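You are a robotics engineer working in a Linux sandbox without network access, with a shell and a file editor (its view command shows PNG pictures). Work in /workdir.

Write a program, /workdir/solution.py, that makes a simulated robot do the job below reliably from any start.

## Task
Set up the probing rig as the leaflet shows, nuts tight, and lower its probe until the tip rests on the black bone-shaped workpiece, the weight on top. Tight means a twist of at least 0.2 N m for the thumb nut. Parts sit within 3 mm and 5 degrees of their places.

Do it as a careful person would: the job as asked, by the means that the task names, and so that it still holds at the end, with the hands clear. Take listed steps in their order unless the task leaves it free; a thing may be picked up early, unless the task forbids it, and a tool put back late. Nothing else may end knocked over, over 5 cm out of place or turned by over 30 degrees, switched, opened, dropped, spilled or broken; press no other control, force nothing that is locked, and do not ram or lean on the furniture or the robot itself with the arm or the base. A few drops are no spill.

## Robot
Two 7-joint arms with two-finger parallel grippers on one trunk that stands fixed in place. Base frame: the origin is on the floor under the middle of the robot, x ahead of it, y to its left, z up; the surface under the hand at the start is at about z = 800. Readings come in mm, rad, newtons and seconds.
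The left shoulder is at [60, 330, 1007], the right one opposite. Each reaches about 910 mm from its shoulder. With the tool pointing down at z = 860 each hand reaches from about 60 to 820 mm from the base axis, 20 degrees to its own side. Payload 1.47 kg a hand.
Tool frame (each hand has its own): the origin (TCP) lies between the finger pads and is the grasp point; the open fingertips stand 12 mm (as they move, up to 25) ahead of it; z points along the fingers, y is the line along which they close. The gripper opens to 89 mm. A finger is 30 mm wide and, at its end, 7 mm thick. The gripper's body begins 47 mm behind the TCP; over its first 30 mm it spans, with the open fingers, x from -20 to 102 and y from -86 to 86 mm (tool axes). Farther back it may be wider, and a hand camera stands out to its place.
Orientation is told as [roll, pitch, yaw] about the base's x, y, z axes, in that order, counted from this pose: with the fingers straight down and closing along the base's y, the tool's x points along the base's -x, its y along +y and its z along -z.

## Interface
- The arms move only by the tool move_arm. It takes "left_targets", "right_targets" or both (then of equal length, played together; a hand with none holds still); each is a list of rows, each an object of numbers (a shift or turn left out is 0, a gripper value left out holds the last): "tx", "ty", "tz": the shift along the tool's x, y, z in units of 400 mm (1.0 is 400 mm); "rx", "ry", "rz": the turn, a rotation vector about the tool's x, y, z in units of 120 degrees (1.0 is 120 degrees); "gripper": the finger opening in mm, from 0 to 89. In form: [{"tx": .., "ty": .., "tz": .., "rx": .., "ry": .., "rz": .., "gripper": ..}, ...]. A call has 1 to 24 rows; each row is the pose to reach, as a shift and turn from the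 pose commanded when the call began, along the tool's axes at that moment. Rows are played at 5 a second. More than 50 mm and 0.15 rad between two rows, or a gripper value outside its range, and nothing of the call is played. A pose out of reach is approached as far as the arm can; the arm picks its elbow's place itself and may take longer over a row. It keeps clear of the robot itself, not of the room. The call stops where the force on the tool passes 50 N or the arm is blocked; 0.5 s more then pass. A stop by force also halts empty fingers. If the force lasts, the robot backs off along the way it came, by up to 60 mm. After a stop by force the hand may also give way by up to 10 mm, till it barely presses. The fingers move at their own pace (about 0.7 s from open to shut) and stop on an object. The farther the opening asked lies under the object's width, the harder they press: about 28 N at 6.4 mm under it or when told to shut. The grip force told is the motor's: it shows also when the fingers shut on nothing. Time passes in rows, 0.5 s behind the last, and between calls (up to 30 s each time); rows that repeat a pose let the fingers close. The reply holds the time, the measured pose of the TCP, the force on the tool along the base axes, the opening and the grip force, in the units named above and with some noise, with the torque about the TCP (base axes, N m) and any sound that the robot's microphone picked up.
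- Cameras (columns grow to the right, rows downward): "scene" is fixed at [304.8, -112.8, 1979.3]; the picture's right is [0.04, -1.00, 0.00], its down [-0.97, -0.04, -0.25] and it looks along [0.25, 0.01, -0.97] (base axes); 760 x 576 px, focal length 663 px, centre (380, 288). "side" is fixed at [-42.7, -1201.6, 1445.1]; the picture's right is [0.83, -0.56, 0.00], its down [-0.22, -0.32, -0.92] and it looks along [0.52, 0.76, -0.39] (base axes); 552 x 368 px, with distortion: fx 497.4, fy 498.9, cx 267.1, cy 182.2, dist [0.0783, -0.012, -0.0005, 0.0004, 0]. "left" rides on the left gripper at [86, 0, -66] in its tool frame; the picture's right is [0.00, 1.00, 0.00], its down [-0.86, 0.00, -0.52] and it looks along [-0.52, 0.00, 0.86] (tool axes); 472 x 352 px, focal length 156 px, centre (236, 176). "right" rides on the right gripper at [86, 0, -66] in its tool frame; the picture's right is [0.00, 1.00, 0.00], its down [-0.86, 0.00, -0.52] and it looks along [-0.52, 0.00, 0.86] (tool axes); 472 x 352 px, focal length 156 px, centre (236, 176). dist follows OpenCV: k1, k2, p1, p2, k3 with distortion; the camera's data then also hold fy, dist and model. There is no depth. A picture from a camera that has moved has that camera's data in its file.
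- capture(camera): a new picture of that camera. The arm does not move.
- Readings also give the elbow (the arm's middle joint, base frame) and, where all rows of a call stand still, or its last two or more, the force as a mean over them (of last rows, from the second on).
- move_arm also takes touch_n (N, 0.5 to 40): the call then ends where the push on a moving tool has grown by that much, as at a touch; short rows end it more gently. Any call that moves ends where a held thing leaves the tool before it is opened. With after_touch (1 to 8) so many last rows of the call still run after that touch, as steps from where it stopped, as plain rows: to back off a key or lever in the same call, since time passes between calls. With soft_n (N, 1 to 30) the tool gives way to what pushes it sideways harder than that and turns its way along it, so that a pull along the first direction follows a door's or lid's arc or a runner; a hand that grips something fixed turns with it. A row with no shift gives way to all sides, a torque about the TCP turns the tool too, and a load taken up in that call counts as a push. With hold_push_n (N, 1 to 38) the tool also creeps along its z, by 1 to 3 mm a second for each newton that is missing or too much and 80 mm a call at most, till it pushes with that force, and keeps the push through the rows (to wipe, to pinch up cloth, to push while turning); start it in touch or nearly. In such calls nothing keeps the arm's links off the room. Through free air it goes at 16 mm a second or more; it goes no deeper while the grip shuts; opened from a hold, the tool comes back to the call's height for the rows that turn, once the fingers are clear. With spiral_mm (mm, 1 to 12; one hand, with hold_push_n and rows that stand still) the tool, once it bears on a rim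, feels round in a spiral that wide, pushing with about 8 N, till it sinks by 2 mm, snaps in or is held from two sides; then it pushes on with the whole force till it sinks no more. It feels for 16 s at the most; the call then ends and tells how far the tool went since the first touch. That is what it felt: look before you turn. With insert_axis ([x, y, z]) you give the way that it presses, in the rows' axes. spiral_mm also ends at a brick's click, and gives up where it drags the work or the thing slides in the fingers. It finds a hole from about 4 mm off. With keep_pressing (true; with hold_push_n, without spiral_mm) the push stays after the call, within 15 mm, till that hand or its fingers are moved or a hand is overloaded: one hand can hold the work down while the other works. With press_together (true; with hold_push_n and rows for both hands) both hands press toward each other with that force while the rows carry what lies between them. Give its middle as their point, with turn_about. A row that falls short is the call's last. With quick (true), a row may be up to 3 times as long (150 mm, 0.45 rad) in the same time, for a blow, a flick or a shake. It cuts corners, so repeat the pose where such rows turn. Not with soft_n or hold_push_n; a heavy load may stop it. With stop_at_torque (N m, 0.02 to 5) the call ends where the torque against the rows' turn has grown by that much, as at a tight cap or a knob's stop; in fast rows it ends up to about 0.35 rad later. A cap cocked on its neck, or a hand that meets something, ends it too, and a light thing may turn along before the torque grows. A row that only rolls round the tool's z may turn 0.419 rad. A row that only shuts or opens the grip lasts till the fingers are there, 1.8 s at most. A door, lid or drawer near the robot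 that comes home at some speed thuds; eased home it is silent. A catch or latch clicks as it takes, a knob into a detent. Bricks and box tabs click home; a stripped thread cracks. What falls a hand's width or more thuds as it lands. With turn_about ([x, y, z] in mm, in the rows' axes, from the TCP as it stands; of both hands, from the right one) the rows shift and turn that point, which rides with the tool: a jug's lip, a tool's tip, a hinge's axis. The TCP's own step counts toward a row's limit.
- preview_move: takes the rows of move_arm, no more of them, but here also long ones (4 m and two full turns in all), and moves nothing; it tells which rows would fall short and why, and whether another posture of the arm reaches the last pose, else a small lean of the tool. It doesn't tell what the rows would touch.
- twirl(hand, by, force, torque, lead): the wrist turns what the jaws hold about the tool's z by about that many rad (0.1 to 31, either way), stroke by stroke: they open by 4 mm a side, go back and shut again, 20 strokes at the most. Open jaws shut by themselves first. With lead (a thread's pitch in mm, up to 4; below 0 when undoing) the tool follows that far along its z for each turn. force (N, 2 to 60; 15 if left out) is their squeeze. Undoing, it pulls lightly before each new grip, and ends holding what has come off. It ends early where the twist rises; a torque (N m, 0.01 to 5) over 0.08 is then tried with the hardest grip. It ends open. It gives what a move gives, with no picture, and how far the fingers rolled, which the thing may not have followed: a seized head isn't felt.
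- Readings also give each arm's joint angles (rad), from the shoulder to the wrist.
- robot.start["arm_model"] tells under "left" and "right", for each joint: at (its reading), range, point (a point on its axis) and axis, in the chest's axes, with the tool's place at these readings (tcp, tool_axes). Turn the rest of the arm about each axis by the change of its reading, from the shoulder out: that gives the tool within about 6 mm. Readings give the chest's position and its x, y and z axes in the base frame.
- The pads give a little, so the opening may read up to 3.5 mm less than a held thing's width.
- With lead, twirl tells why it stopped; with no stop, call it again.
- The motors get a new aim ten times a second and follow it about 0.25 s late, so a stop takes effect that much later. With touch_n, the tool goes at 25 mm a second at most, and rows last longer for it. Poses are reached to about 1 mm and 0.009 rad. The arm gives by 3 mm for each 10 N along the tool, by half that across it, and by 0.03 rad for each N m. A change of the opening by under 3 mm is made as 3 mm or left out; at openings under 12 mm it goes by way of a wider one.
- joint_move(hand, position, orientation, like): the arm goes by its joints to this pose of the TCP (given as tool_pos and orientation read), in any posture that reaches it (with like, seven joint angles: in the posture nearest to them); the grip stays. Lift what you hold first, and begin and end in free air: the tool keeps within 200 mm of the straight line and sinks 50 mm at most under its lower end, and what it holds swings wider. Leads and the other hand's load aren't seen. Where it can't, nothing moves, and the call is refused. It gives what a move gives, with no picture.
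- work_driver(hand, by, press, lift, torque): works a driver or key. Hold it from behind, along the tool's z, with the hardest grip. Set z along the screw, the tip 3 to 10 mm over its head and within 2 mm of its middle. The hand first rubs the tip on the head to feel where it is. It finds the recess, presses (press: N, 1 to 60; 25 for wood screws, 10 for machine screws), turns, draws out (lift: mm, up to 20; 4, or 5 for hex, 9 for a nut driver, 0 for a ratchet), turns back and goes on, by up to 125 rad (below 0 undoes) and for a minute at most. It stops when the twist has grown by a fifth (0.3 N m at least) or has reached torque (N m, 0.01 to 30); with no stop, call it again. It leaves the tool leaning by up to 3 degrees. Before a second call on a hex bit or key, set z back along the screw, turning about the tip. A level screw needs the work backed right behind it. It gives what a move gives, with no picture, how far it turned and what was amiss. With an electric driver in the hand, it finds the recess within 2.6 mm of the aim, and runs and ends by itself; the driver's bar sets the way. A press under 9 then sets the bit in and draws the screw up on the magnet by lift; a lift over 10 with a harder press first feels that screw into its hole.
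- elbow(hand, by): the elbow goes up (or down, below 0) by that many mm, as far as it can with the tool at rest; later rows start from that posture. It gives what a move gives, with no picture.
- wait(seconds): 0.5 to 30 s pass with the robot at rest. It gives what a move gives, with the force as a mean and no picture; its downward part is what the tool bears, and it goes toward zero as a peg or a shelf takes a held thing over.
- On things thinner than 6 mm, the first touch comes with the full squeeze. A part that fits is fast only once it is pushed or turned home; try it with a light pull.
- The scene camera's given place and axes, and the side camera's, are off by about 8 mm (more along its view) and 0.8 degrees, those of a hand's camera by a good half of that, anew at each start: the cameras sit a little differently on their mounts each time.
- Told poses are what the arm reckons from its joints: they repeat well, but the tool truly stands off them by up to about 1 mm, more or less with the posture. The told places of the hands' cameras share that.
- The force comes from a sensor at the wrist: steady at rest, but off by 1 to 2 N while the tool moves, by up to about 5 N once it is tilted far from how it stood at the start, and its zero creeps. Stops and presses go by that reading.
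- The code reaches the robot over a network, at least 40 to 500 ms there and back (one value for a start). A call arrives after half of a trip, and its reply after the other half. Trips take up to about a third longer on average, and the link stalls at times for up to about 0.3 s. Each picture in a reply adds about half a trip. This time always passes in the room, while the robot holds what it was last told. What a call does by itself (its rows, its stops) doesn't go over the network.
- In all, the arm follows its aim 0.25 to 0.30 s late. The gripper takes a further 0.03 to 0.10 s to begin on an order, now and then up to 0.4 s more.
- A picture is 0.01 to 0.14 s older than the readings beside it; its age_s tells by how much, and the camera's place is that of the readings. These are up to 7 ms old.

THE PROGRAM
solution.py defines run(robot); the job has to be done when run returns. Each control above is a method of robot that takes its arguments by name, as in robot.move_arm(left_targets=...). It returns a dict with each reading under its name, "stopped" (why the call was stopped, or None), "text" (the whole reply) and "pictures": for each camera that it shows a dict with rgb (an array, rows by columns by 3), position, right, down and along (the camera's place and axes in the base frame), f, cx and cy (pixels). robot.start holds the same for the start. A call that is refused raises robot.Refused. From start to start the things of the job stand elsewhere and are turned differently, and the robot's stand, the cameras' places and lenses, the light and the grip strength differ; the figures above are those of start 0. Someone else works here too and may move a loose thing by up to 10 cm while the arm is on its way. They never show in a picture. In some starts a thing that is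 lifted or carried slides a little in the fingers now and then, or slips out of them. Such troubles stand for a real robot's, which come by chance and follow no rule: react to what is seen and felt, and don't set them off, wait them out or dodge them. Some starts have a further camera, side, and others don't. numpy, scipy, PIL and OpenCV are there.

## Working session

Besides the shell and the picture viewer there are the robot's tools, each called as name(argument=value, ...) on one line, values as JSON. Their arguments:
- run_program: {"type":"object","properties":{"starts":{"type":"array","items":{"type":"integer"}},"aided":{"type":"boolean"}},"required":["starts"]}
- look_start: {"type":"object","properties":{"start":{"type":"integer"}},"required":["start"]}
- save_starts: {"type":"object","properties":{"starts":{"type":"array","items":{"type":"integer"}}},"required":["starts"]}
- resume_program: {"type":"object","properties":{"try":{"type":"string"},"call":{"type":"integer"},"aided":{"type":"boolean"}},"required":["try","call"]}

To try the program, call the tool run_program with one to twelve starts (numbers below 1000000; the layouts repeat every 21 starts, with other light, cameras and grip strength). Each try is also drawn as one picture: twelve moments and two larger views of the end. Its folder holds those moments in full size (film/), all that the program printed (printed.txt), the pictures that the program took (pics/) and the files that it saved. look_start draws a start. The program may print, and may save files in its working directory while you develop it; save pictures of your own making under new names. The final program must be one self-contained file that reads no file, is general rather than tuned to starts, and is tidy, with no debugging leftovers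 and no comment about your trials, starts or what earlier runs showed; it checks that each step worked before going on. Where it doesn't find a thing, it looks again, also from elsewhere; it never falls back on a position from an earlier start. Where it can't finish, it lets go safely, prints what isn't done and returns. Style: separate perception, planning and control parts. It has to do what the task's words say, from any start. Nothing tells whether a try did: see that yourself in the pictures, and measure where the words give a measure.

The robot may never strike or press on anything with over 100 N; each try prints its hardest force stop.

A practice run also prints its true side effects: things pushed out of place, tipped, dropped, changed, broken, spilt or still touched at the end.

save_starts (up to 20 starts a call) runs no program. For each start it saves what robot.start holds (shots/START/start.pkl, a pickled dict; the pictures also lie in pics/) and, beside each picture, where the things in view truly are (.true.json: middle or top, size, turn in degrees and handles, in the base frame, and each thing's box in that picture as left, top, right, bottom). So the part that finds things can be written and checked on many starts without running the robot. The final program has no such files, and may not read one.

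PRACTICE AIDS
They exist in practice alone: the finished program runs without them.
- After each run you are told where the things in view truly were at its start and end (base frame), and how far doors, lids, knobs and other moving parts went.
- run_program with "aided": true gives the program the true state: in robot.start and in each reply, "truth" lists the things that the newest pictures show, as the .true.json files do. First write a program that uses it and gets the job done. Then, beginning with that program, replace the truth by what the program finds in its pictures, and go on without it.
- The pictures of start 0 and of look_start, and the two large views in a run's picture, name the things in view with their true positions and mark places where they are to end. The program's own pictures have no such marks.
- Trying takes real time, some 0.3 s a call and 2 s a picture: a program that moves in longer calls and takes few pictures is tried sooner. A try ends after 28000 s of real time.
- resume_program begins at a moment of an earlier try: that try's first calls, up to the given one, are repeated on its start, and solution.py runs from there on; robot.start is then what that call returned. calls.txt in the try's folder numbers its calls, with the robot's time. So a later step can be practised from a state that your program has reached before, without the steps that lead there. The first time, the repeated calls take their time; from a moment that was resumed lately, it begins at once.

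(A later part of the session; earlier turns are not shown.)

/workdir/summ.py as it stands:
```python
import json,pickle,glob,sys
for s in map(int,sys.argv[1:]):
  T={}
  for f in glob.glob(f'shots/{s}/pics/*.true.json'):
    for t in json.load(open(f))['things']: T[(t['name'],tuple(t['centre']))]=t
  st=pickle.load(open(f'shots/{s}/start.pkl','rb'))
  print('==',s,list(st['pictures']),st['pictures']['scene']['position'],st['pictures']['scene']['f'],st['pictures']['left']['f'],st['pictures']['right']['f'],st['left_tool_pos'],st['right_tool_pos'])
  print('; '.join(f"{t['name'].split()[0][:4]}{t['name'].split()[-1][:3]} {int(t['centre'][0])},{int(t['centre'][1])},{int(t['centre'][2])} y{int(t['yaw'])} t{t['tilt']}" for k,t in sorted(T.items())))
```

View /workdir/runs/003_start0/film.png

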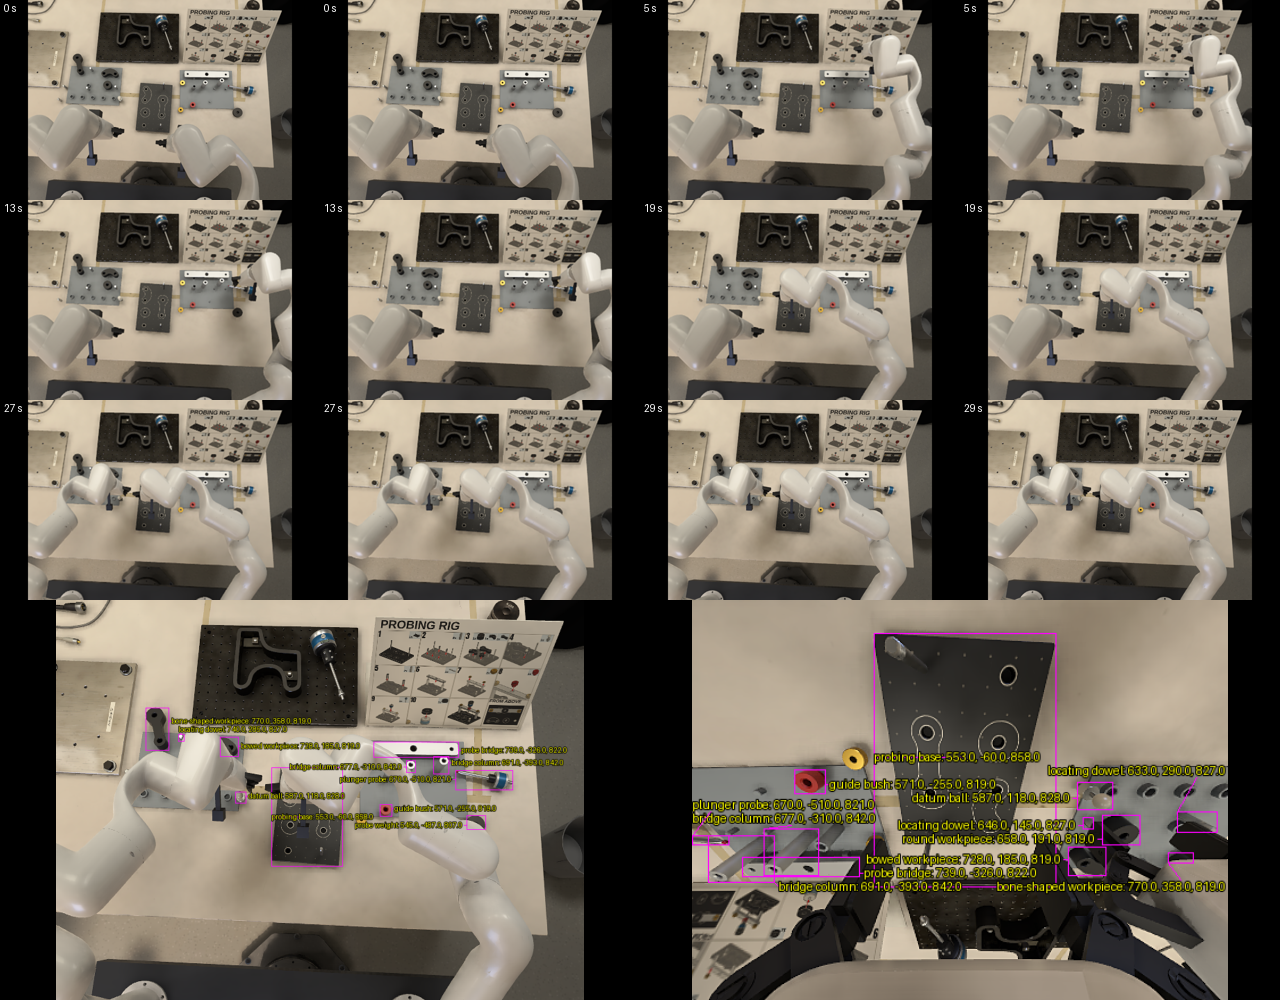

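```bash
cd /workdir; cat > mont.py <<'E'
import sys,cv2,numpy as np
# usage: mont.py out scale cols files...
out,sc,cols=sys.argv[1],float(sys.argv[2]),int(sys.argv[3])
ims=[]
for f in sys.argv[4:]:
    im=cv2.imread(f); im=cv2.resize(im,None,fx=sc,fy=sc,interpolation=cv2.INTER_CUBIC if sc>1 else cv2.INTER_AREA)
    cv2.putText(im,f.split('/')[-1][:-4],(3,14),0,.45,(0,255,255),1); ims.append(im)
h=max(i.shape[0] for i in ims); w=max(i.shape[1] for i in ims)
ims=[cv2.copyMakeBorder(i,0,h-i.shape[0],0,w-i.shape[1],0) for i in ims]
while len(ims)%cols: ims.append(ims[0]*0)
cv2.imwrite(out,np.vstack([np.hstack(ims[i:i+cols]) for i in range(0,len(ims),cols)]))
E
P=runs/003_start0/pics; python3 mont.py pics/a.png 2 2 $P/004_right.png $P/007_right.png $P/009_right.png $P/012_right.png;  python3 mont.py pics/b.png 2 2 $P/015_right.png $P/018_right.png $P/020_left.png $P/023_left.png
```

```text
(no output)
```

View /workdir/pics/a.png

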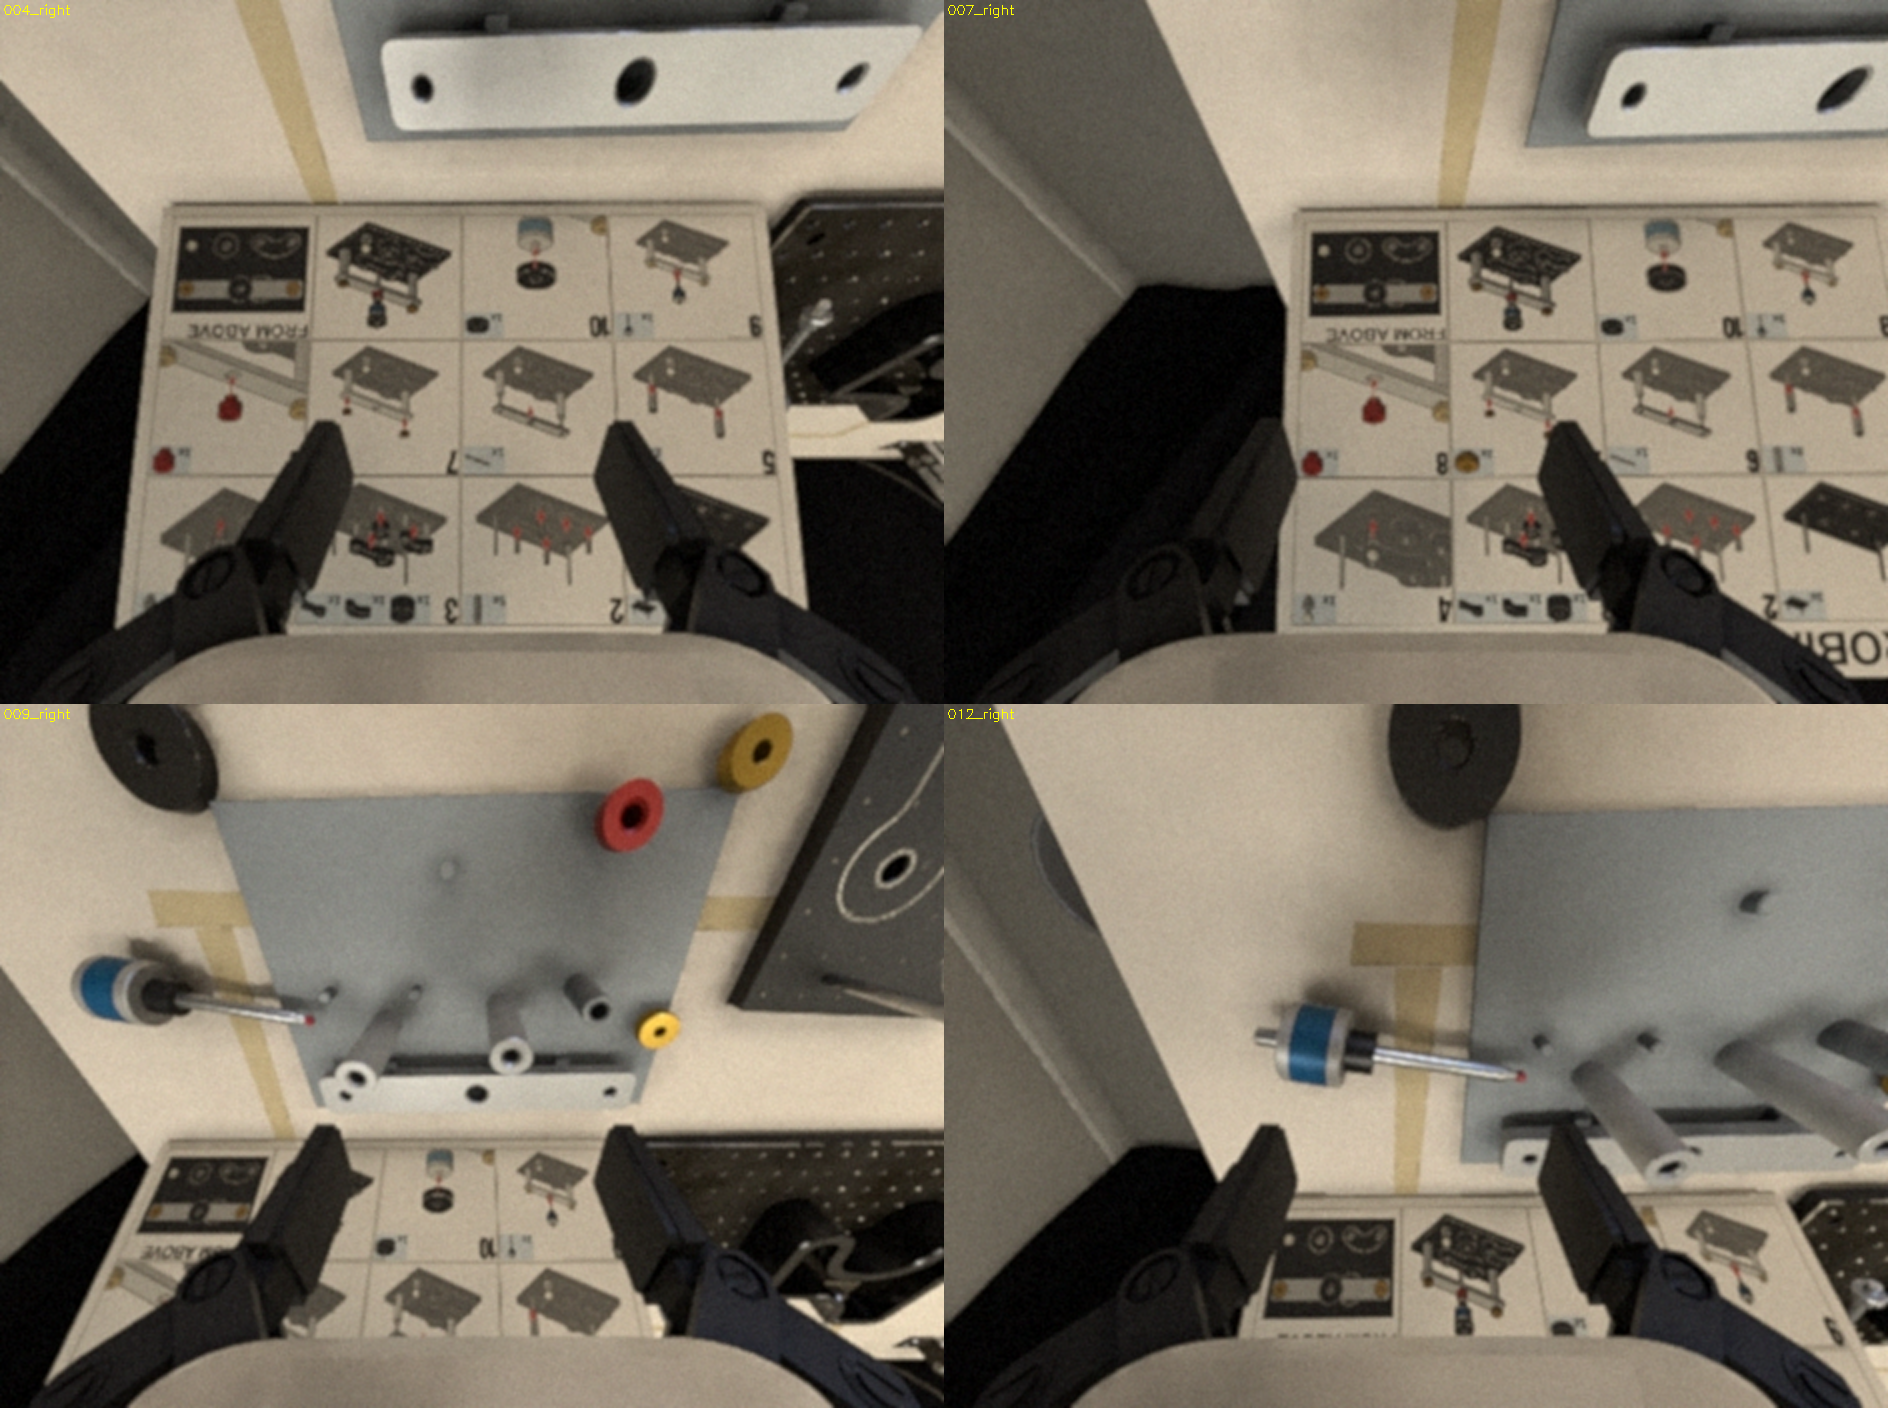

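View /workdir/pics/b.png

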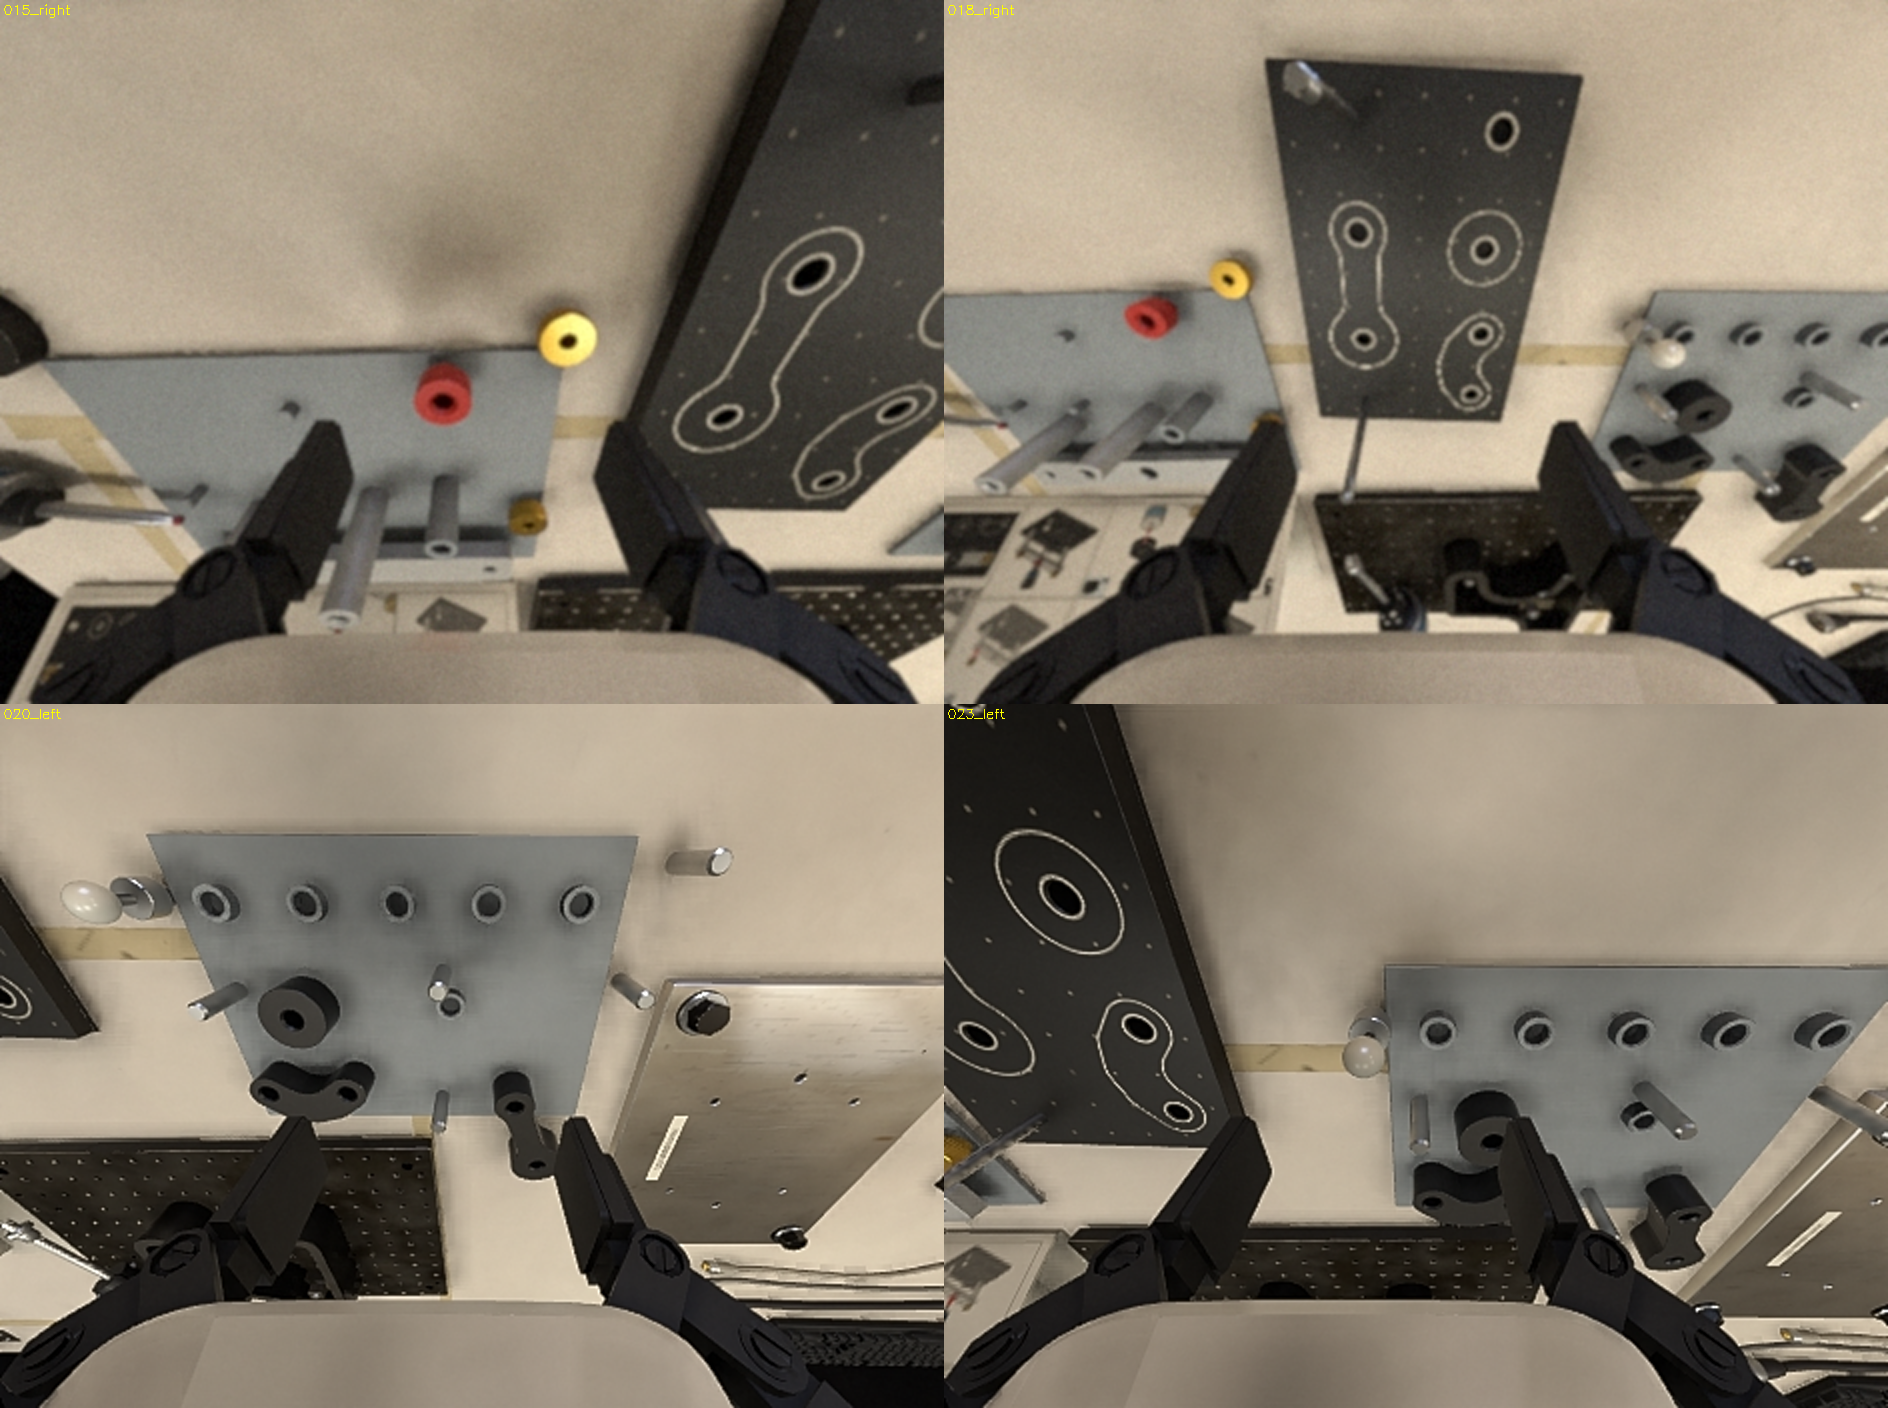

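```bash
mkdir -p /workdir/src /workdir/dev; cd /workdir; which gcc cc g++ clang; lscpu | grep -E "Model name|Flags" | cut -c1-300; df -h . | tail -1
cat > dev/kin.py <<'E'
import numpy as np
from scipy.spatial.transform import Rotation as Rot
DOWN=np.diag([-1.,1,-1])
def rot(v): return Rot.from_rotvec(v).as_matrix()
def log(R): return Rot.from_matrix(R).as_rotvec()
def from_rpy(o): return Rot.from_euler('xyz',o).as_matrix()@DOWN
def to_rpy(R): return Rot.from_matrix(R@DOWN).as_euler('xyz')
def pose(p,R=np.eye(3)):
    T=np.eye(4); T[:3,:3]=R; T[:3,3]=p; return T
def tool(p,yaw,lean=0.):
    return pose(p,rot([0,0,yaw])@rot([0,-lean,0])@DOWN)
def skew(a): return np.array([[0,-a[2],a[1]],[a[2],0,-a[0]],[-a[1],a[0],0]])
class Chain:
    def __init__(s,start,h):
        m=start['arm_model'][h]; C=np.array(start['chest axes']).T; c=np.array(start['chest position'])
        s.at=np.array(m['at']); s.rng=np.array(m['range']); s.pt=np.array(m['point'])@C.T+c
        s.ax=np.array(m['axis'])@C.T; s.ax/=np.linalg.norm(s.ax,axis=1)[:,None]
        s.T=pose(C@m['tcp']+c,Rot.from_matrix(C@np.array(m['tool_axes']).T).as_matrix())
        s.K=np.array([skew(a) for a in s.ax]); s.K2=s.K@s.K; s.side=1 if h=='left' else -1
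    def fk(s,q):
        d=q-s.at; Rs=np.eye(3)+np.sin(d)[:,None,None]*s.K+(1-np.cos(d))[:,None,None]*s.K2
        R=np.eye(3); t=np.zeros(3); P=np.empty((7,3)); A=np.empty((7,3))
        for i in range(7):
            P[i]=R@s.pt[i]+t; A[i]=R@s.ax[i]; R=R@Rs[i]; t=P[i]-R@s.pt[i]
        return pose(R@s.T[:3,3]+t,R@s.T[:3,:3]),P,A
    def ik(s,T,q0=None,it=60):
        if q0 is None:
            d=T[:3,3]-200*T[:3,2]-s.pt[0]; q=np.array([-s.side*np.arctan2(d[1],d[0]),.4,0,1.6,0,1.2,0])
            F,_,A=s.fk(q); x=T[:3,1]; q[6]=np.arctan2(np.cross(F[:3,1],x)@A[6],F[:3,1]@x)
        else: q=np.array(q0,float)
        for k in range(it):
            F,P,A=s.fk(q); e=np.r_[(T[:3,3]-F[:3,3])/300,log(T[:3,:3]@F[:3,:3].T)]
            J=np.vstack([np.cross(A,F[:3,3]-P).T/300,A.T]); Jp=J.T@np.linalg.inv(J@J.T+1e-4*np.eye(6))
            g=np.zeros(7); g[2]=-.5*q[2]
            dq=Jp@e+(np.eye(7)-Jp@J)@g*(k<it-15)
            q=q+dq*min(1,.4/np.abs(dq).max()); q[6]=(q[6]+np.pi)%(2*np.pi)-np.pi
            q[:6]=np.clip(q[:6],s.rng[:6,0]+.05,s.rng[:6,1]-.05); q[3]=min(q[3],2.65)
            if np.abs(dq).max()<1e-3: break
        return q if np.linalg.norm(e)<3e-3 and abs(q[6])<3.0 else None
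E
cat > dev/io.py <<'E'
E
rm dev/io.py
cat > dev/bot.py <<'E'
import numpy as np,time,pickle
from kin import *
class Bot:
    def __init__(s,robot):
        s.r=robot; s.last=robot.start; s.shots=[]
        st=robot.start if 'arm_model' in robot.start else pickle.load(open('/workdir/shots/0/start.pkl','rb'))
        s.ch={h:Chain(st,h) for h in('left','right')}
    def T(s,h): return pose(s.last[h+'_tool_pos'],from_rpy(s.last[h+'_orientation']))
    def say(s,tag,h):
        l=s.last; print(tag,h,l['t'],l[h+'_tool_pos'],l[h+'_orientation'],'F',l[h+'_contact_force'],'w',l[h+'_width'],l[h+'_grasp_force'],'q',l[h+'_joint angles'],l['stopped'],flush=True)
    def rows(s,h,T,g=None,step=45,hold=0):
        A=s.T(h); d=A[:3,:3].T@(T[:3,3]-A[:3,3]); w=log(A[:3,:3].T@T[:3,:3])
        n=int(max(1,np.ceil(np.linalg.norm(d)/step),np.ceil(np.linalg.norm(w)/.14)))
        rows=[]
        for i in list(range(1,n+1))+[n]*hold:
            f=i/n; r=dict(zip(['tx','ty','tz','rx','ry','rz'],[*(d*f/400),*(w*f/np.radians(120))]))
            if g is not None: r['gripper']=g
            rows.append({k:float(v) for k,v in r.items()})
        return rows
    def go(s,h,T,g=None,step=45,hold=0,**kw):
        s.last=s.r.move_arm(**{h+'_targets':s.rows(h,T,g,step,hold)},**kw); s.say('go',h); return s.last
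    def grip(s,h,g):
        s.last=s.r.move_arm(**{h+'_targets':[dict(gripper=g)]*2}); s.say('grip',h)
    def jm(s,h,T):
        q=s.ch[h].ik(T)
        if q is None: print('no ik',h,T[:3,3]); return False
        t=time.time()
        try: s.last=s.r.joint_move(hand=h,position=[float(x) for x in T[:3,3]],orientation=[float(x) for x in to_rpy(T[:3,:3])],like=[float(x) for x in q])
        except s.r.Refused as e: print('refused',e); return False
        s.say('jm',h); print('   want',T[:3,3].round(1),q.round(2),round(time.time()-t,2)); return True
    def shot(s,h,tag=''):
        c=s.r.capture(camera=h); p=dict(c['pictures'][h]); p.update(hand=h,tag=tag,truth=c.get('truth'),T=s.T(h) if h in s.ch else None,width=s.last.get(h+'_width'),q=s.last.get(h+'_joint angles'))
        s.shots.append(p); return p
    def save(s): pickle.dump(s.shots,open('shots.pkl','wb'))
E
cat > solution.py <<'E'
import sys; sys.path.insert(0,'/workdir/dev')
from bot import *
def run(robot):
    b=Bot(robot); tr={t['name']:t for t in robot.start['truth']}
    B=np.array(tr['probing base']['centre'])
    park={'left':tool([330,420,1080],0.3),'right':tool([330,-420,1080],-0.3)}
    for h in park: b.jm(h,park[h])
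    def look(h,tgt,z,yaw,lean,back=40,tag=''):
        T=tool([0,0,0],yaw,lean); T[:3,3]=[tgt[0]+back*np.cos(yaw),tgt[1]+back*np.sin(yaw),z]
        if b.jm(h,T): b.shot(h,tag)
    for h in ('left','right'):
        for yaw,lean,z in [(0.3,.3,990),(-.8,0,970),(-1.8,0,990),(0.9,0.,970),(1.8,0.2,980),(2.7,0,980),(0,0,1040)]:
            look(h,B,z,yaw*(1 if h=='left' else -1),lean,tag='base')
        b.jm(h,park[h])
    b.save()
E
```

```text
/dev/vda        252G  1.6G   80G   2% /which: no gcc in (/usr/local/sbin:/usr/local/bin:/usr/sbin:/usr/bin:/sbin:/bin)
which: no cc in (/usr/local/sbin:/usr/local/bin:/usr/sbin:/usr/bin:/sbin:/bin)
which: no g++ in (/usr/local/sbin:/usr/local/bin:/usr/sbin:/usr/bin:/sbin:/bin)
which: no clang in (/usr/local/sbin:/usr/local/bin:/usr/sbin:/usr/bin:/sbin:/bin)
bash: lscpu: command not found
```

run_program(starts=[0], aided=true)

```text
start 0: the program ran to its end; ended at 27 s after 19 calls; force stops 0; side effects: none; picture: runs/004_start0/film.png
truly, at the start (base frame, mm): probing base middle [553.0, -60.0, 858.0], turned 178.0 degrees; locating dowel middle [633.0, 290.0, 827.0], turned 109.0 degrees; locating dowel middle [568.0, 432.0, 821.0], turned 144.0 degrees; locating dowel middle [640.0, 416.0, 821.0], turned 18.0 degrees; locating dowel middle [740.0, 285.0, 827.0], turned 156.0 degrees; locating dowel middle [646.0, 145.0, 827.0], turned 92.0 degrees; bone-shaped workpiece middle [770.0, 358.0, 819.0], turned -160.0 degrees; bowed workpiece middle [728.0, 185.0, 819.0], turned -90.0 degrees; round workpiece middle [658.0, 191.0, 819.0], turned 75.0 degrees; datum ball middle [587.0, 118.0, 828.0], turned 52.0 degrees; bridge column middle [677.0, -310.0, 842.0], turned -73.0 degrees; bridge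 column middle [691.0, -393.0, 842.0], turned -2.0 degrees; probe bridge middle [739.0, -326.0, 822.0], turned -88.0 degrees; guide bush middle [571.0, -255.0, 819.0], turned 51.0 degrees; plunger probe middle [670.0, -510.0, 821.0], turned -10.0 degrees; probe weight middle [545.0, -487.0, 807.0], turned 52.0 degrees
truly, at the end (base frame, mm): probing base middle [553.0, -60.0, 858.0], turned 178.0 degrees; locating dowel middle [633.0, 290.0, 827.0], turned 109.0 degrees; locating dowel middle [568.0, 432.0, 821.0], turned 144.0 degrees; locating dowel middle [640.0, 416.0, 821.0], turned 18.0 degrees; locating dowel middle [740.0, 285.0, 827.0], turned 156.0 degrees; locating dowel middle [646.0, 145.0, 827.0], turned 92.0 degrees; bone-shaped workpiece middle [770.0, 358.0, 819.0], turned -160.0 degrees; bowed workpiece middle [728.0, 185.0, 819.0], turned -90.0 degrees; round workpiece middle [658.0, 191.0, 819.0], turned 75.0 degrees; datum ball middle [587.0, 118.0, 828.0], turned 52.0 degrees; bridge column middle [677.0, -310.0, 842.0], turned -73.0 degrees; bridge column middle [691.0, -393.0, 842.0], turned -2.0 degrees; probe bridge middle [739.0, -326.0, 822.0], turned -88.0 degrees; guide bush middle [571.0, -255.0, 819.0], turned 51.0 degrees; plunger probe middle [670.0, -510.0, 821.0], turned -10.0 degrees; probe weight middle [545.0, -487.0, 807.0], turned 52.0 degrees
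no ik left [ 330.  420. 1080.]
no ik right [ 330. -420. 1080.]
jm left 2.5 [590.9, -47.6, 990.5] [0.0, -0.298, 0.297] F [-0.6, -0.2, -0.5] w 88.8 0.1 q [0.7, 0.492, -0.003, 1.372, -0.274, 1.126, -2.047] None
   want [591.2 -48.2 990. ] [ 0.7   0.5  -0.    1.37 -0.28  1.13 -2.04] 0.61
no ik left [580.86826837 -88.69424364 970.        ]
jm left 9.3 [543.9, -98.6, 989.7] [-0.002, 0.0, -1.801] F [0.1, 0.0, 0.0] w 88.8 0.0 q [0.754, 0.66, -0.051, 1.049, 0.031, 1.436, 2.051] None
   want [543.9 -99.  990. ] [0.72 0.66 0.   1.05 0.   1.43 2.07] 1.67
jm left 14.9 [577.8, -28.7, 969.9] [0.0, 0.0, 0.899] F [-0.2, 0.0, 0.3] w 88.8 0.1 q [0.583, 0.572, 0.033, 1.244, -0.019, 1.325, -1.628] None
   want [577.9 -28.7 970. ] [ 0.61  0.57 -0.    1.24  0.    1.33 -1.64] 1.26
jm left 17.4 [543.2, -21.1, 980.2] [-0.002, -0.201, 1.796] F [-0.1, -0.1, -0.1] w 88.8 0.0 q [0.665, 0.602, 0.023, 1.148, -0.136, 1.552, -0.648] None
   want [543.9 -21.  980. ] [ 0.68  0.6  -0.    1.14 -0.12  1.55 -0.65] 0.56
jm left 19.9 [516.6, -42.9, 980.2] [0.002, 0.0, 2.7] F [0.4, -0.1, 0.0] w 88.8 0.1 q [0.693, 0.403, -0.01, 1.473, 0.005, 1.265, 0.241] None
   want [516.8 -42.9 980. ] [ 0.68  0.41 -0.    1.47  0.    1.27  0.24] 0.52
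jm left 24.4 [592.2, -60.3, 1040.0] [-0.002, 0.004, -0.002] F [-0.6, 0.1, -0.1] w 88.8 0.1 q [0.614, 0.892, 0.063, 0.503, -0.045, 1.749, -2.498] None
   want [ 593.  -60. 1040.] [ 0.63  0.89  0.    0.5   0.    1.75 -2.51] 1.3
no ik left [ 330.  420. 1080.]
refused it found no way there; nothing moved
refused it found no way there; nothing moved
refused it found no way there; nothing moved
refused it found no way there; nothing moved
refused it found no way there; nothing moved
refused it found no way there; nothing moved
refused it found no way there; nothing moved
no ik right [ 330. -420. 1080.]
```

```bash
cd /workdir
python3 - <<'E'
s=open('dev/kin.py').read()
s=s.replace("return pose(p,rot([0,0,yaw])@rot([0,-lean,0])@DOWN)","return pose(p,rot([0,0,yaw])@rot([0,-lean,0])@np.diag([1.,-1,-1]))")
s=s.replace("q[3]=min(q[3],2.65)","q[3]=max(q[3],.5)")
open('dev/kin.py','w').write(s)
s=open('dev/bot.py').read()
s=s.replace("class Bot:","_f=open('log.txt','w')\nimport builtins\ndef print(*a,**k): k['file']=_f; k['flush']=True; builtins.print(*a,**k)\nclass Bot:")
open('dev/bot.py','w').write(s)
E
cat > solution.py <<'E'
import sys; sys.path.insert(0,'/workdir/dev')
from bot import *
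def run(robot):
    b=Bot(robot); tr={t['name']:t for t in robot.start['truth']}
    B=np.array(tr['probing base']['centre'])
    park={'left':tool([300,480,1080],0.),'right':tool([300,-480,1080],0)}
    for h in park: b.jm(h,park[h])
    def look(h,tgt,z,hd,lean,back=40,tag=''):
        T=tool([tgt[0]-back*np.cos(hd),tgt[1]-back*np.sin(hd),z],hd,lean)
        if b.jm(h,T): b.shot(h,tag)
    for h in ('left','right'):
        s=1 if h=='left' else -1
        for hd,lean,z in [(-2.6,-.1,990),(-1.8,0,970),(-1,.5,990),(0,0.4,970),(0.9,0.,980),(1.8,-.1,980)]:
            look(h,B,z,hd*s,lean,tag='base')
        if h=='left':
            for n,tg in [('ball',[587,118]),('bowed',[728,185]),('bone',[770,358]),('tray',[600,290])]:
                for hd,lean,z in [(-1.8,0,890),(0,.5,890),(1.6,0,890)]: look(h,tg,z,hd,lean,back=50,tag=n)
        else:
            for n,tg in [('bush',[560,-230]),('probe',[670,-510]),('bridge',[710,-326]),('weight',[545,-487])]:
                for hd,lean,z in [(1.8,0,915),(0,.3,915),(-1.6,0,915)]: look(h,tg,z,hd,lean,back=50,tag=n)
        b.jm(h,park[h])
    b.shot('scene')
    b.save()
E
python3 - <<'E'
import cv2,numpy as np
for s in range(0,40):
    o=[]
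    for c in ('left','right'):
        g=cv2.imread(f'/workdir/shots/{s}/pics/000_{c}.png',0).astype(np.float32)
        a=cv2.GaussianBlur(g,(0,0),2)
        e=np.percentile(np.abs(cv2.Sobel(g,5,0,1)),99.5)/np.percentile(np.abs(cv2.Sobel(a,5,0,1)),99.5)
        n=np.median(np.abs(g-cv2.GaussianBlur(g,(0,0),1.5)))
        o.append(f'{e:.1f}/{n:.1f}')
    print(s,*o,end=' | ')
E
```

```text
0 2.7/0.8 1.9/1.7 | 1 2.3/1.1 3.0/1.3 | 2 2.3/1.0 2.1/1.1 | 3 2.6/1.2 2.3/1.0 | 4 2.4/1.3 2.6/1.8 | 5 1.9/1.0 2.4/1.0 | 6 2.6/0.9 2.4/1.4 | 7 3.0/0.9 2.2/0.7 | 8 2.1/1.2 2.6/0.8 | 9 1.9/1.6 2.2/1.3 | 10 2.6/1.5 2.3/1.4 | 11 2.5/1.3 2.3/1.4 | 12 2.8/1.0 2.1/1.0 | 13 2.8/1.7 2.7/0.9 | 14 3.0/1.6 2.0/1.0 | 15 2.0/1.6 2.6/1.4 | 16 2.1/1.8 1.9/0.9 | 17 2.6/0.8 2.8/2.0 | 18 2.4/1.6 2.2/0.9 | 19 2.6/1.0 2.0/1.3 | 20 2.6/0.8 2.5/1.6 | 21 3.1/0.7 2.3/1.5 | 22 2.2/1.9 2.1/1.7 | 23 2.5/1.4 2.9/1.0 | 24 2.5/1.4 2.8/1.5 | 25 2.2/1.0 2.4/0.8 | 26 2.7/0.9 2.6/0.8 | 27 2.6/0.9 3.1/1.9 | 28 2.5/1.1 2.8/1.6 | 29 2.5/0.9 2.9/1.0 | 30 2.2/0.8 2.6/0.7 | 31 2.9/1.4 2.7/0.9 | 32 2.4/1.4 2.5/0.8 | 33 2.3/1.4 2.1/1.0 | 34 2.4/0.9 2.3/1.8 | 35 2.3/1.0 2.4/1.5 | 36 2.2/1.0 3.1/1.4 | 37 2.3/1.8 2.3/1.1 | 38 2.7/0.9 2.9/2.0 | 39 2.3/0.7 2.5/0.7 | 
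```

```bash
cd /workdir; cat > solution.py <<'E'
import sys; sys.path.insert(0,'/workdir/dev')
from bot import *
def run(robot):
    b=Bot(robot); tr={t['name'].split()[0 if 'work' in t['name'] else -1]:t['centre'] for t in robot.start['truth']}
    B=np.array(tr['base'])
    park={'left':tool([300,480,1080],0.),'right':tool([300,-480,1080],0)}
    for h in park: b.jm(h,park[h])
    def look(h,tgt,z,hd,lean,back=40,tag=''):
        T=tool([tgt[0]-back*np.cos(hd),tgt[1]-back*np.sin(hd),z],hd,lean)
        if b.jm(h,T): b.shot(h,tag)
    for h in ('left','right'):
        s=1 if h=='left' else -1
        for hd,lean,z in [(-2.6,-.1,990),(-1.8,0,970),(-1,.5,990),(0,0.4,970),(0.9,0.,980),(1.8,-.1,980)]:
            look(h,B,z,hd*s,lean,tag='base')
        if h=='left':
            for n in ['ball','bowed','bone-shaped','dowel']:
                for hd,lean,z in [(-1.8,0,890),(0,.5,890),(1.6,0,890)]: look(h,tr[n],z,hd,lean,back=50,tag=n)
        else:
            for n in ['bush','probe','bridge','weight']:
                for hd,lean,z in [(1.8,0,915),(0,.3,915),(-1.6,0,915)]: look(h,tr[n],z+(70 if tr['probe'][2]>860 else 0),hd,lean,back=50,tag=n)
        b.jm(h,park[h])
    b.shot('scene')
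    b.save()
E
```

```text
(no output)
```

run_program(starts=[21,27,24], aided=true)

```text
start 21: the program ran to its end; ended at 132 s after 73 calls; force stops 0; side effects: none; picture: runs/005_start21/film.png
truly, at the start (base frame, mm): probing base middle [553.0, -60.0, 858.0], turned 178.0 degrees; locating dowel middle [633.0, 290.0, 827.0], turned 109.0 degrees; locating dowel middle [568.0, 432.0, 821.0], turned 144.0 degrees; locating dowel middle [640.0, 416.0, 821.0], turned 18.0 degrees; locating dowel middle [740.0, 285.0, 827.0], turned 156.0 degrees; locating dowel middle [646.0, 145.0, 827.0], turned 92.0 degrees; bone-shaped workpiece middle [770.0, 358.0, 819.0], turned -160.0 degrees; bowed workpiece middle [728.0, 185.0, 819.0], turned -90.0 degrees; round workpiece middle [658.0, 191.0, 819.0], turned 75.0 degrees; datum ball middle [587.0, 118.0, 828.0], turned 52.0 degrees; bridge column middle [677.0, -310.0, 842.0], turned -73.0 degrees; bridge column middle [691.0, -393.0, 842.0], turned -2.0 degrees; probe bridge middle [739.0, -326.0, 822.0], turned -88.0 degrees; guide bush middle [571.0, -255.0, 819.0], turned 51.0 degrees; plunger probe middle [670.0, -510.0, 821.0], turned -10.0 degrees; probe weight middle [545.0, -487.0, 807.0], turned 52.0 degrees
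truly, at the end (base frame, mm): probing base middle [553.0, -60.0, 858.0], turned 178.0 degrees; locating dowel middle [633.0, 290.0, 827.0], turned 109.0 degrees; locating dowel middle [568.0, 432.0, 821.0], turned 144.0 degrees; locating dowel middle [640.0, 416.0, 821.0], turned 18.0 degrees; locating dowel middle [740.0, 285.0, 827.0], turned 156.0 degrees; locating dowel middle [646.0, 145.0, 827.0], turned 92.0 degrees; bone-shaped workpiece middle [770.0, 358.0, 819.0], turned -160.0 degrees; bowed workpiece middle [728.0, 185.0, 819.0], turned -90.0 degrees; round workpiece middle [658.0, 191.0, 819.0], turned 75.0 degrees; datum ball middle [587.0, 118.0, 828.0], turned 52.0 degrees; bridge column middle [677.0, -310.0, 842.0], turned -73.0 degrees; bridge column middle [691.0, -393.0, 842.0], turned -2.0 degrees; probe bridge middle [739.0, -326.0, 822.0], turned -88.0 degrees; guide bush middle [571.0, -255.0, 819.0], turned 51.0 degrees; plunger probe middle [670.0, -510.0, 821.0], turned -10.0 degrees; probe weight middle [545.0, -487.0, 807.0], turned 52.0 degrees

start 27: the program ran to its end; ended at 122 s after 69 calls; force stops 0; side effects: none; picture: runs/005_start27/film.png
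truly, at the start (base frame, mm): probing base middle [660.0, -35.0, 858.0], turned -90.0 degrees; locating dowel middle [534.0, 186.0, 806.0], turned -96.0 degrees; locating dowel middle [641.0, 239.0, 827.0], turned 158.0 degrees; locating dowel middle [629.0, 274.0, 827.0], turned 46.0 degrees; locating dowel middle [775.0, 256.0, 821.0], turned -122.0 degrees; locating dowel middle [679.0, 217.0, 827.0], turned 35.0 degrees; bone-shaped workpiece middle [745.0, 353.0, 819.0], turned 151.0 degrees; bowed workpiece middle [728.0, 185.0, 819.0], turned -90.0 degrees; round workpiece middle [562.0, 135.0, 819.0], turned 115.0 degrees; datum ball middle [516.0, 384.0, 811.0], turned -87.0 degrees; bridge column middle [638.0, -356.0, 842.0], turned -128.0 degrees; bridge column middle [513.0, -394.0, 811.0], turned 90.0 degrees; probe bridge middle [735.0, -335.0, 822.0], turned -90.0 degrees; guide bush middle [684.0, -184.0, 813.0], turned -73.0 degrees; plunger probe middle [583.0, -298.0, 827.0], turned 138.0 degrees; probe weight middle [594.0, -485.0, 811.0], turned 10.0 degrees
truly, at the end (base frame, mm): probing base middle [661.0, -36.0, 858.0], turned -90.0 degrees; locating dowel middle [534.0, 186.0, 806.0], turned -96.0 degrees; locating dowel middle [641.0, 239.0, 827.0], turned 158.0 degrees; locating dowel middle [629.0, 274.0, 827.0], turned 46.0 degrees; locating dowel middle [775.0, 256.0, 821.0], turned -122.0 degrees; locating dowel middle [679.0, 217.0, 827.0], turned 35.0 degrees; bone-shaped workpiece middle [745.0, 353.0, 819.0], turned 151.0 degrees; bowed workpiece middle [728.0, 185.0, 819.0], turned -90.0 degrees; round workpiece middle [562.0, 135.0, 819.0], turned 115.0 degrees; datum ball middle [516.0, 384.0, 811.0], turned -87.0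 degrees; bridge column middle [638.0, -356.0, 842.0], turned -128.0 degrees; bridge column middle [513.0, -394.0, 811.0], turned 90.0 degrees; probe bridge middle [735.0, -335.0, 822.0], turned -90.0 degrees; guide bush middle [684.0, -184.0, 813.0], turned -73.0 degrees; plunger probe middle [583.0, -298.0, 827.0], turned 138.0 degrees; probe weight middle [594.0, -485.0, 811.0], turned 10.0 degrees

start 24: the program ran to its end; ended at 151 s after 77 calls; force stops 0; side effects: none; picture: runs/005_start24/film.png
truly, at the start (base frame, mm): probing base middle [549.0, 13.0, 858.0], turned 7.0 degrees; locating dowel middle [707.0, 318.0, 827.0], turned -42.0 degrees; locating dowel middle [674.0, 318.0, 827.0], turned -72.0 degrees; locating dowel middle [563.0, 365.0, 827.0], turned -73.0 degrees; locating dowel middle [645.0, 379.0, 827.0], turned 11.0 degrees; locating dowel middle [576.0, 317.0, 827.0], turned -88.0 degrees; bone-shaped workpiece middle [642.0, 465.0, 818.0], turned -168.0 degrees; bowed workpiece middle [631.0, 216.0, 819.0], turned 67.0 degrees; round workpiece middle [713.0, 368.0, 819.0], turned -92.0 degrees; datum ball middle [717.0, 193.0, 834.0], turned 51.0 degrees; bridge column middle [545.0, -219.0, 842.0], turned 25.0 degrees; bridge column middle [714.0, -131.0, 836.0], turned -25.0 degrees; probe bridge middle [685.0, -285.0, 822.0], turned -90.0 degrees; guide bush middle [625.0, -374.0, 818.0], turned -93.0 degrees; plunger probe middle [609.0, -216.0, 879.0], turned -90.0 degrees; probe weight middle [498.0, -410.0, 812.0], turned 114.0 degrees
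truly, at the end (base frame, mm): probing base middle [549.0, 13.0, 858.0], turned 7.0 degrees; locating dowel middle [707.0, 318.0, 827.0], turned -42.0 degrees; locating dowel middle [674.0, 318.0, 827.0], turned -72.0 degrees; locating dowel middle [563.0, 365.0, 827.0], turned -73.0 degrees; locating dowel middle [645.0, 379.0, 827.0], turned 11.0 degrees; locating dowel middle [576.0, 317.0, 827.0], turned -88.0 degrees; bone-shaped workpiece middle [642.0, 465.0, 818.0], turned -168.0 degrees; bowed workpiece middle [631.0, 216.0, 819.0], turned 67.0 degrees; round workpiece middle [713.0, 368.0, 819.0], turned -92.0 degrees; datum ball middle [717.0, 193.0, 834.0], turned 51.0 degrees; bridge column middle [545.0, -219.0, 842.0], turned 25.0 degrees; bridge column middle [714.0, -131.0, 836.0], turned -25.0 degrees; probe bridge middle [685.0, -285.0, 822.0], turned -90.0 degrees; guide bush middle [625.0, -374.0, 818.0], turned -93.0 degrees; plunger probe middle [609.0, -216.0, 879.0], turned -90.0 degrees; probe weight middle [498.0, -410.0, 812.0], turned 114.0 degrees
```

```bash
cd /workdir; for d in $(ls -d runs/* | tail -3); do echo $d; stat -c '%y %n' $d/solution.py $d/shots.pkl; grep -cE "^jm" $d/log.txt; grep -E "no ik|refused" $d/log.txt; done
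```

```text
runs/005_start21
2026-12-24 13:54:09.710982360 +0000 runs/005_start21/solution.py
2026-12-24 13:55:14.425474416 +0000 runs/005_start21/shots.pkl
38
no ik left [781.36010473 406.69238154 890.        ]
no ik left [771.45997612 308.02131985 890.        ]
runs/005_start24
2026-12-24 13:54:03.471236777 +0000 runs/005_start24/solution.py
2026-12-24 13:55:14.937474438 +0000 runs/005_start24/shots.pkl
40
runs/005_start27
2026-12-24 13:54:08.632183308 +0000 runs/005_start27/solution.py
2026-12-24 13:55:10.457474249 +0000 runs/005_start27/shots.pkl
36
no ik left [694.27555013 -14.37994513 990.        ]
no ik left [669.08808379   3.95390524 970.        ]
no ik left [635.13560127 -66.33307639 980.        ]
no ik left [669.08808379 -73.95390524 980.        ]
```

```bash
cd /workdir; cat > dev/vw.py <<'E'
import sys,pickle,cv2,numpy as np
def load(d): return pickle.load(open(f'/workdir/runs/{d}/shots.pkl','rb'))
def proj(p,X):
    c=(np.asarray(X,float)-p['position'])@np.array([p['right'],p['down'],p['along']]).T
    return np.stack([p['cx']+p['f']*c[...,0]/c[...,2],p['cy']+p['f']*c[...,1]/c[...,2]],-1),c[...,2]
def crop(p,X,mm=60,out=300):
    uv,z=proj(p,X); s=mm*p['f']/z*2/out
    M=np.array([[s,0,uv[0]-s*out/2],[0,s,uv[1]-s*out/2]])
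    return cv2.warpAffine(p['rgb'][...,::-1],M,(out,out),flags=cv2.INTER_CUBIC|cv2.WARP_INVERSE_MAP)
def sheet(ims,cols,name):
    ims=list(ims)
    while len(ims)%cols: ims.append(ims[0]*0)
    cv2.imwrite('/workdir/pics/'+name,np.vstack([np.hstack(ims[i:i+cols]) for i in range(0,len(ims),cols)]))
E
cd dev; python3 - <<'E'
from vw import *
ims=[]
def add(d,tag,X,mm):
    for p in load(d):
        if p['tag']==tag: ims.append(crop(p,X,mm))
add('005_start21','ball',[587,118,828],45)
add('005_start27','ball',[516,384,811],45)
add('005_start27','bush',[684,-184,813],30)
add('005_start27','probe',[583,-298,827],95)
add('005_start24','bush',[625,-374,818],80)
add('005_start24','probe',[609,-216,879],100)
add('005_start27','weight',[594,-485,811],40)
add('005_start21','bush',[555,-225,812],55)
sheet(ims,6,'a.png')
E
```

```text
(no output)
```

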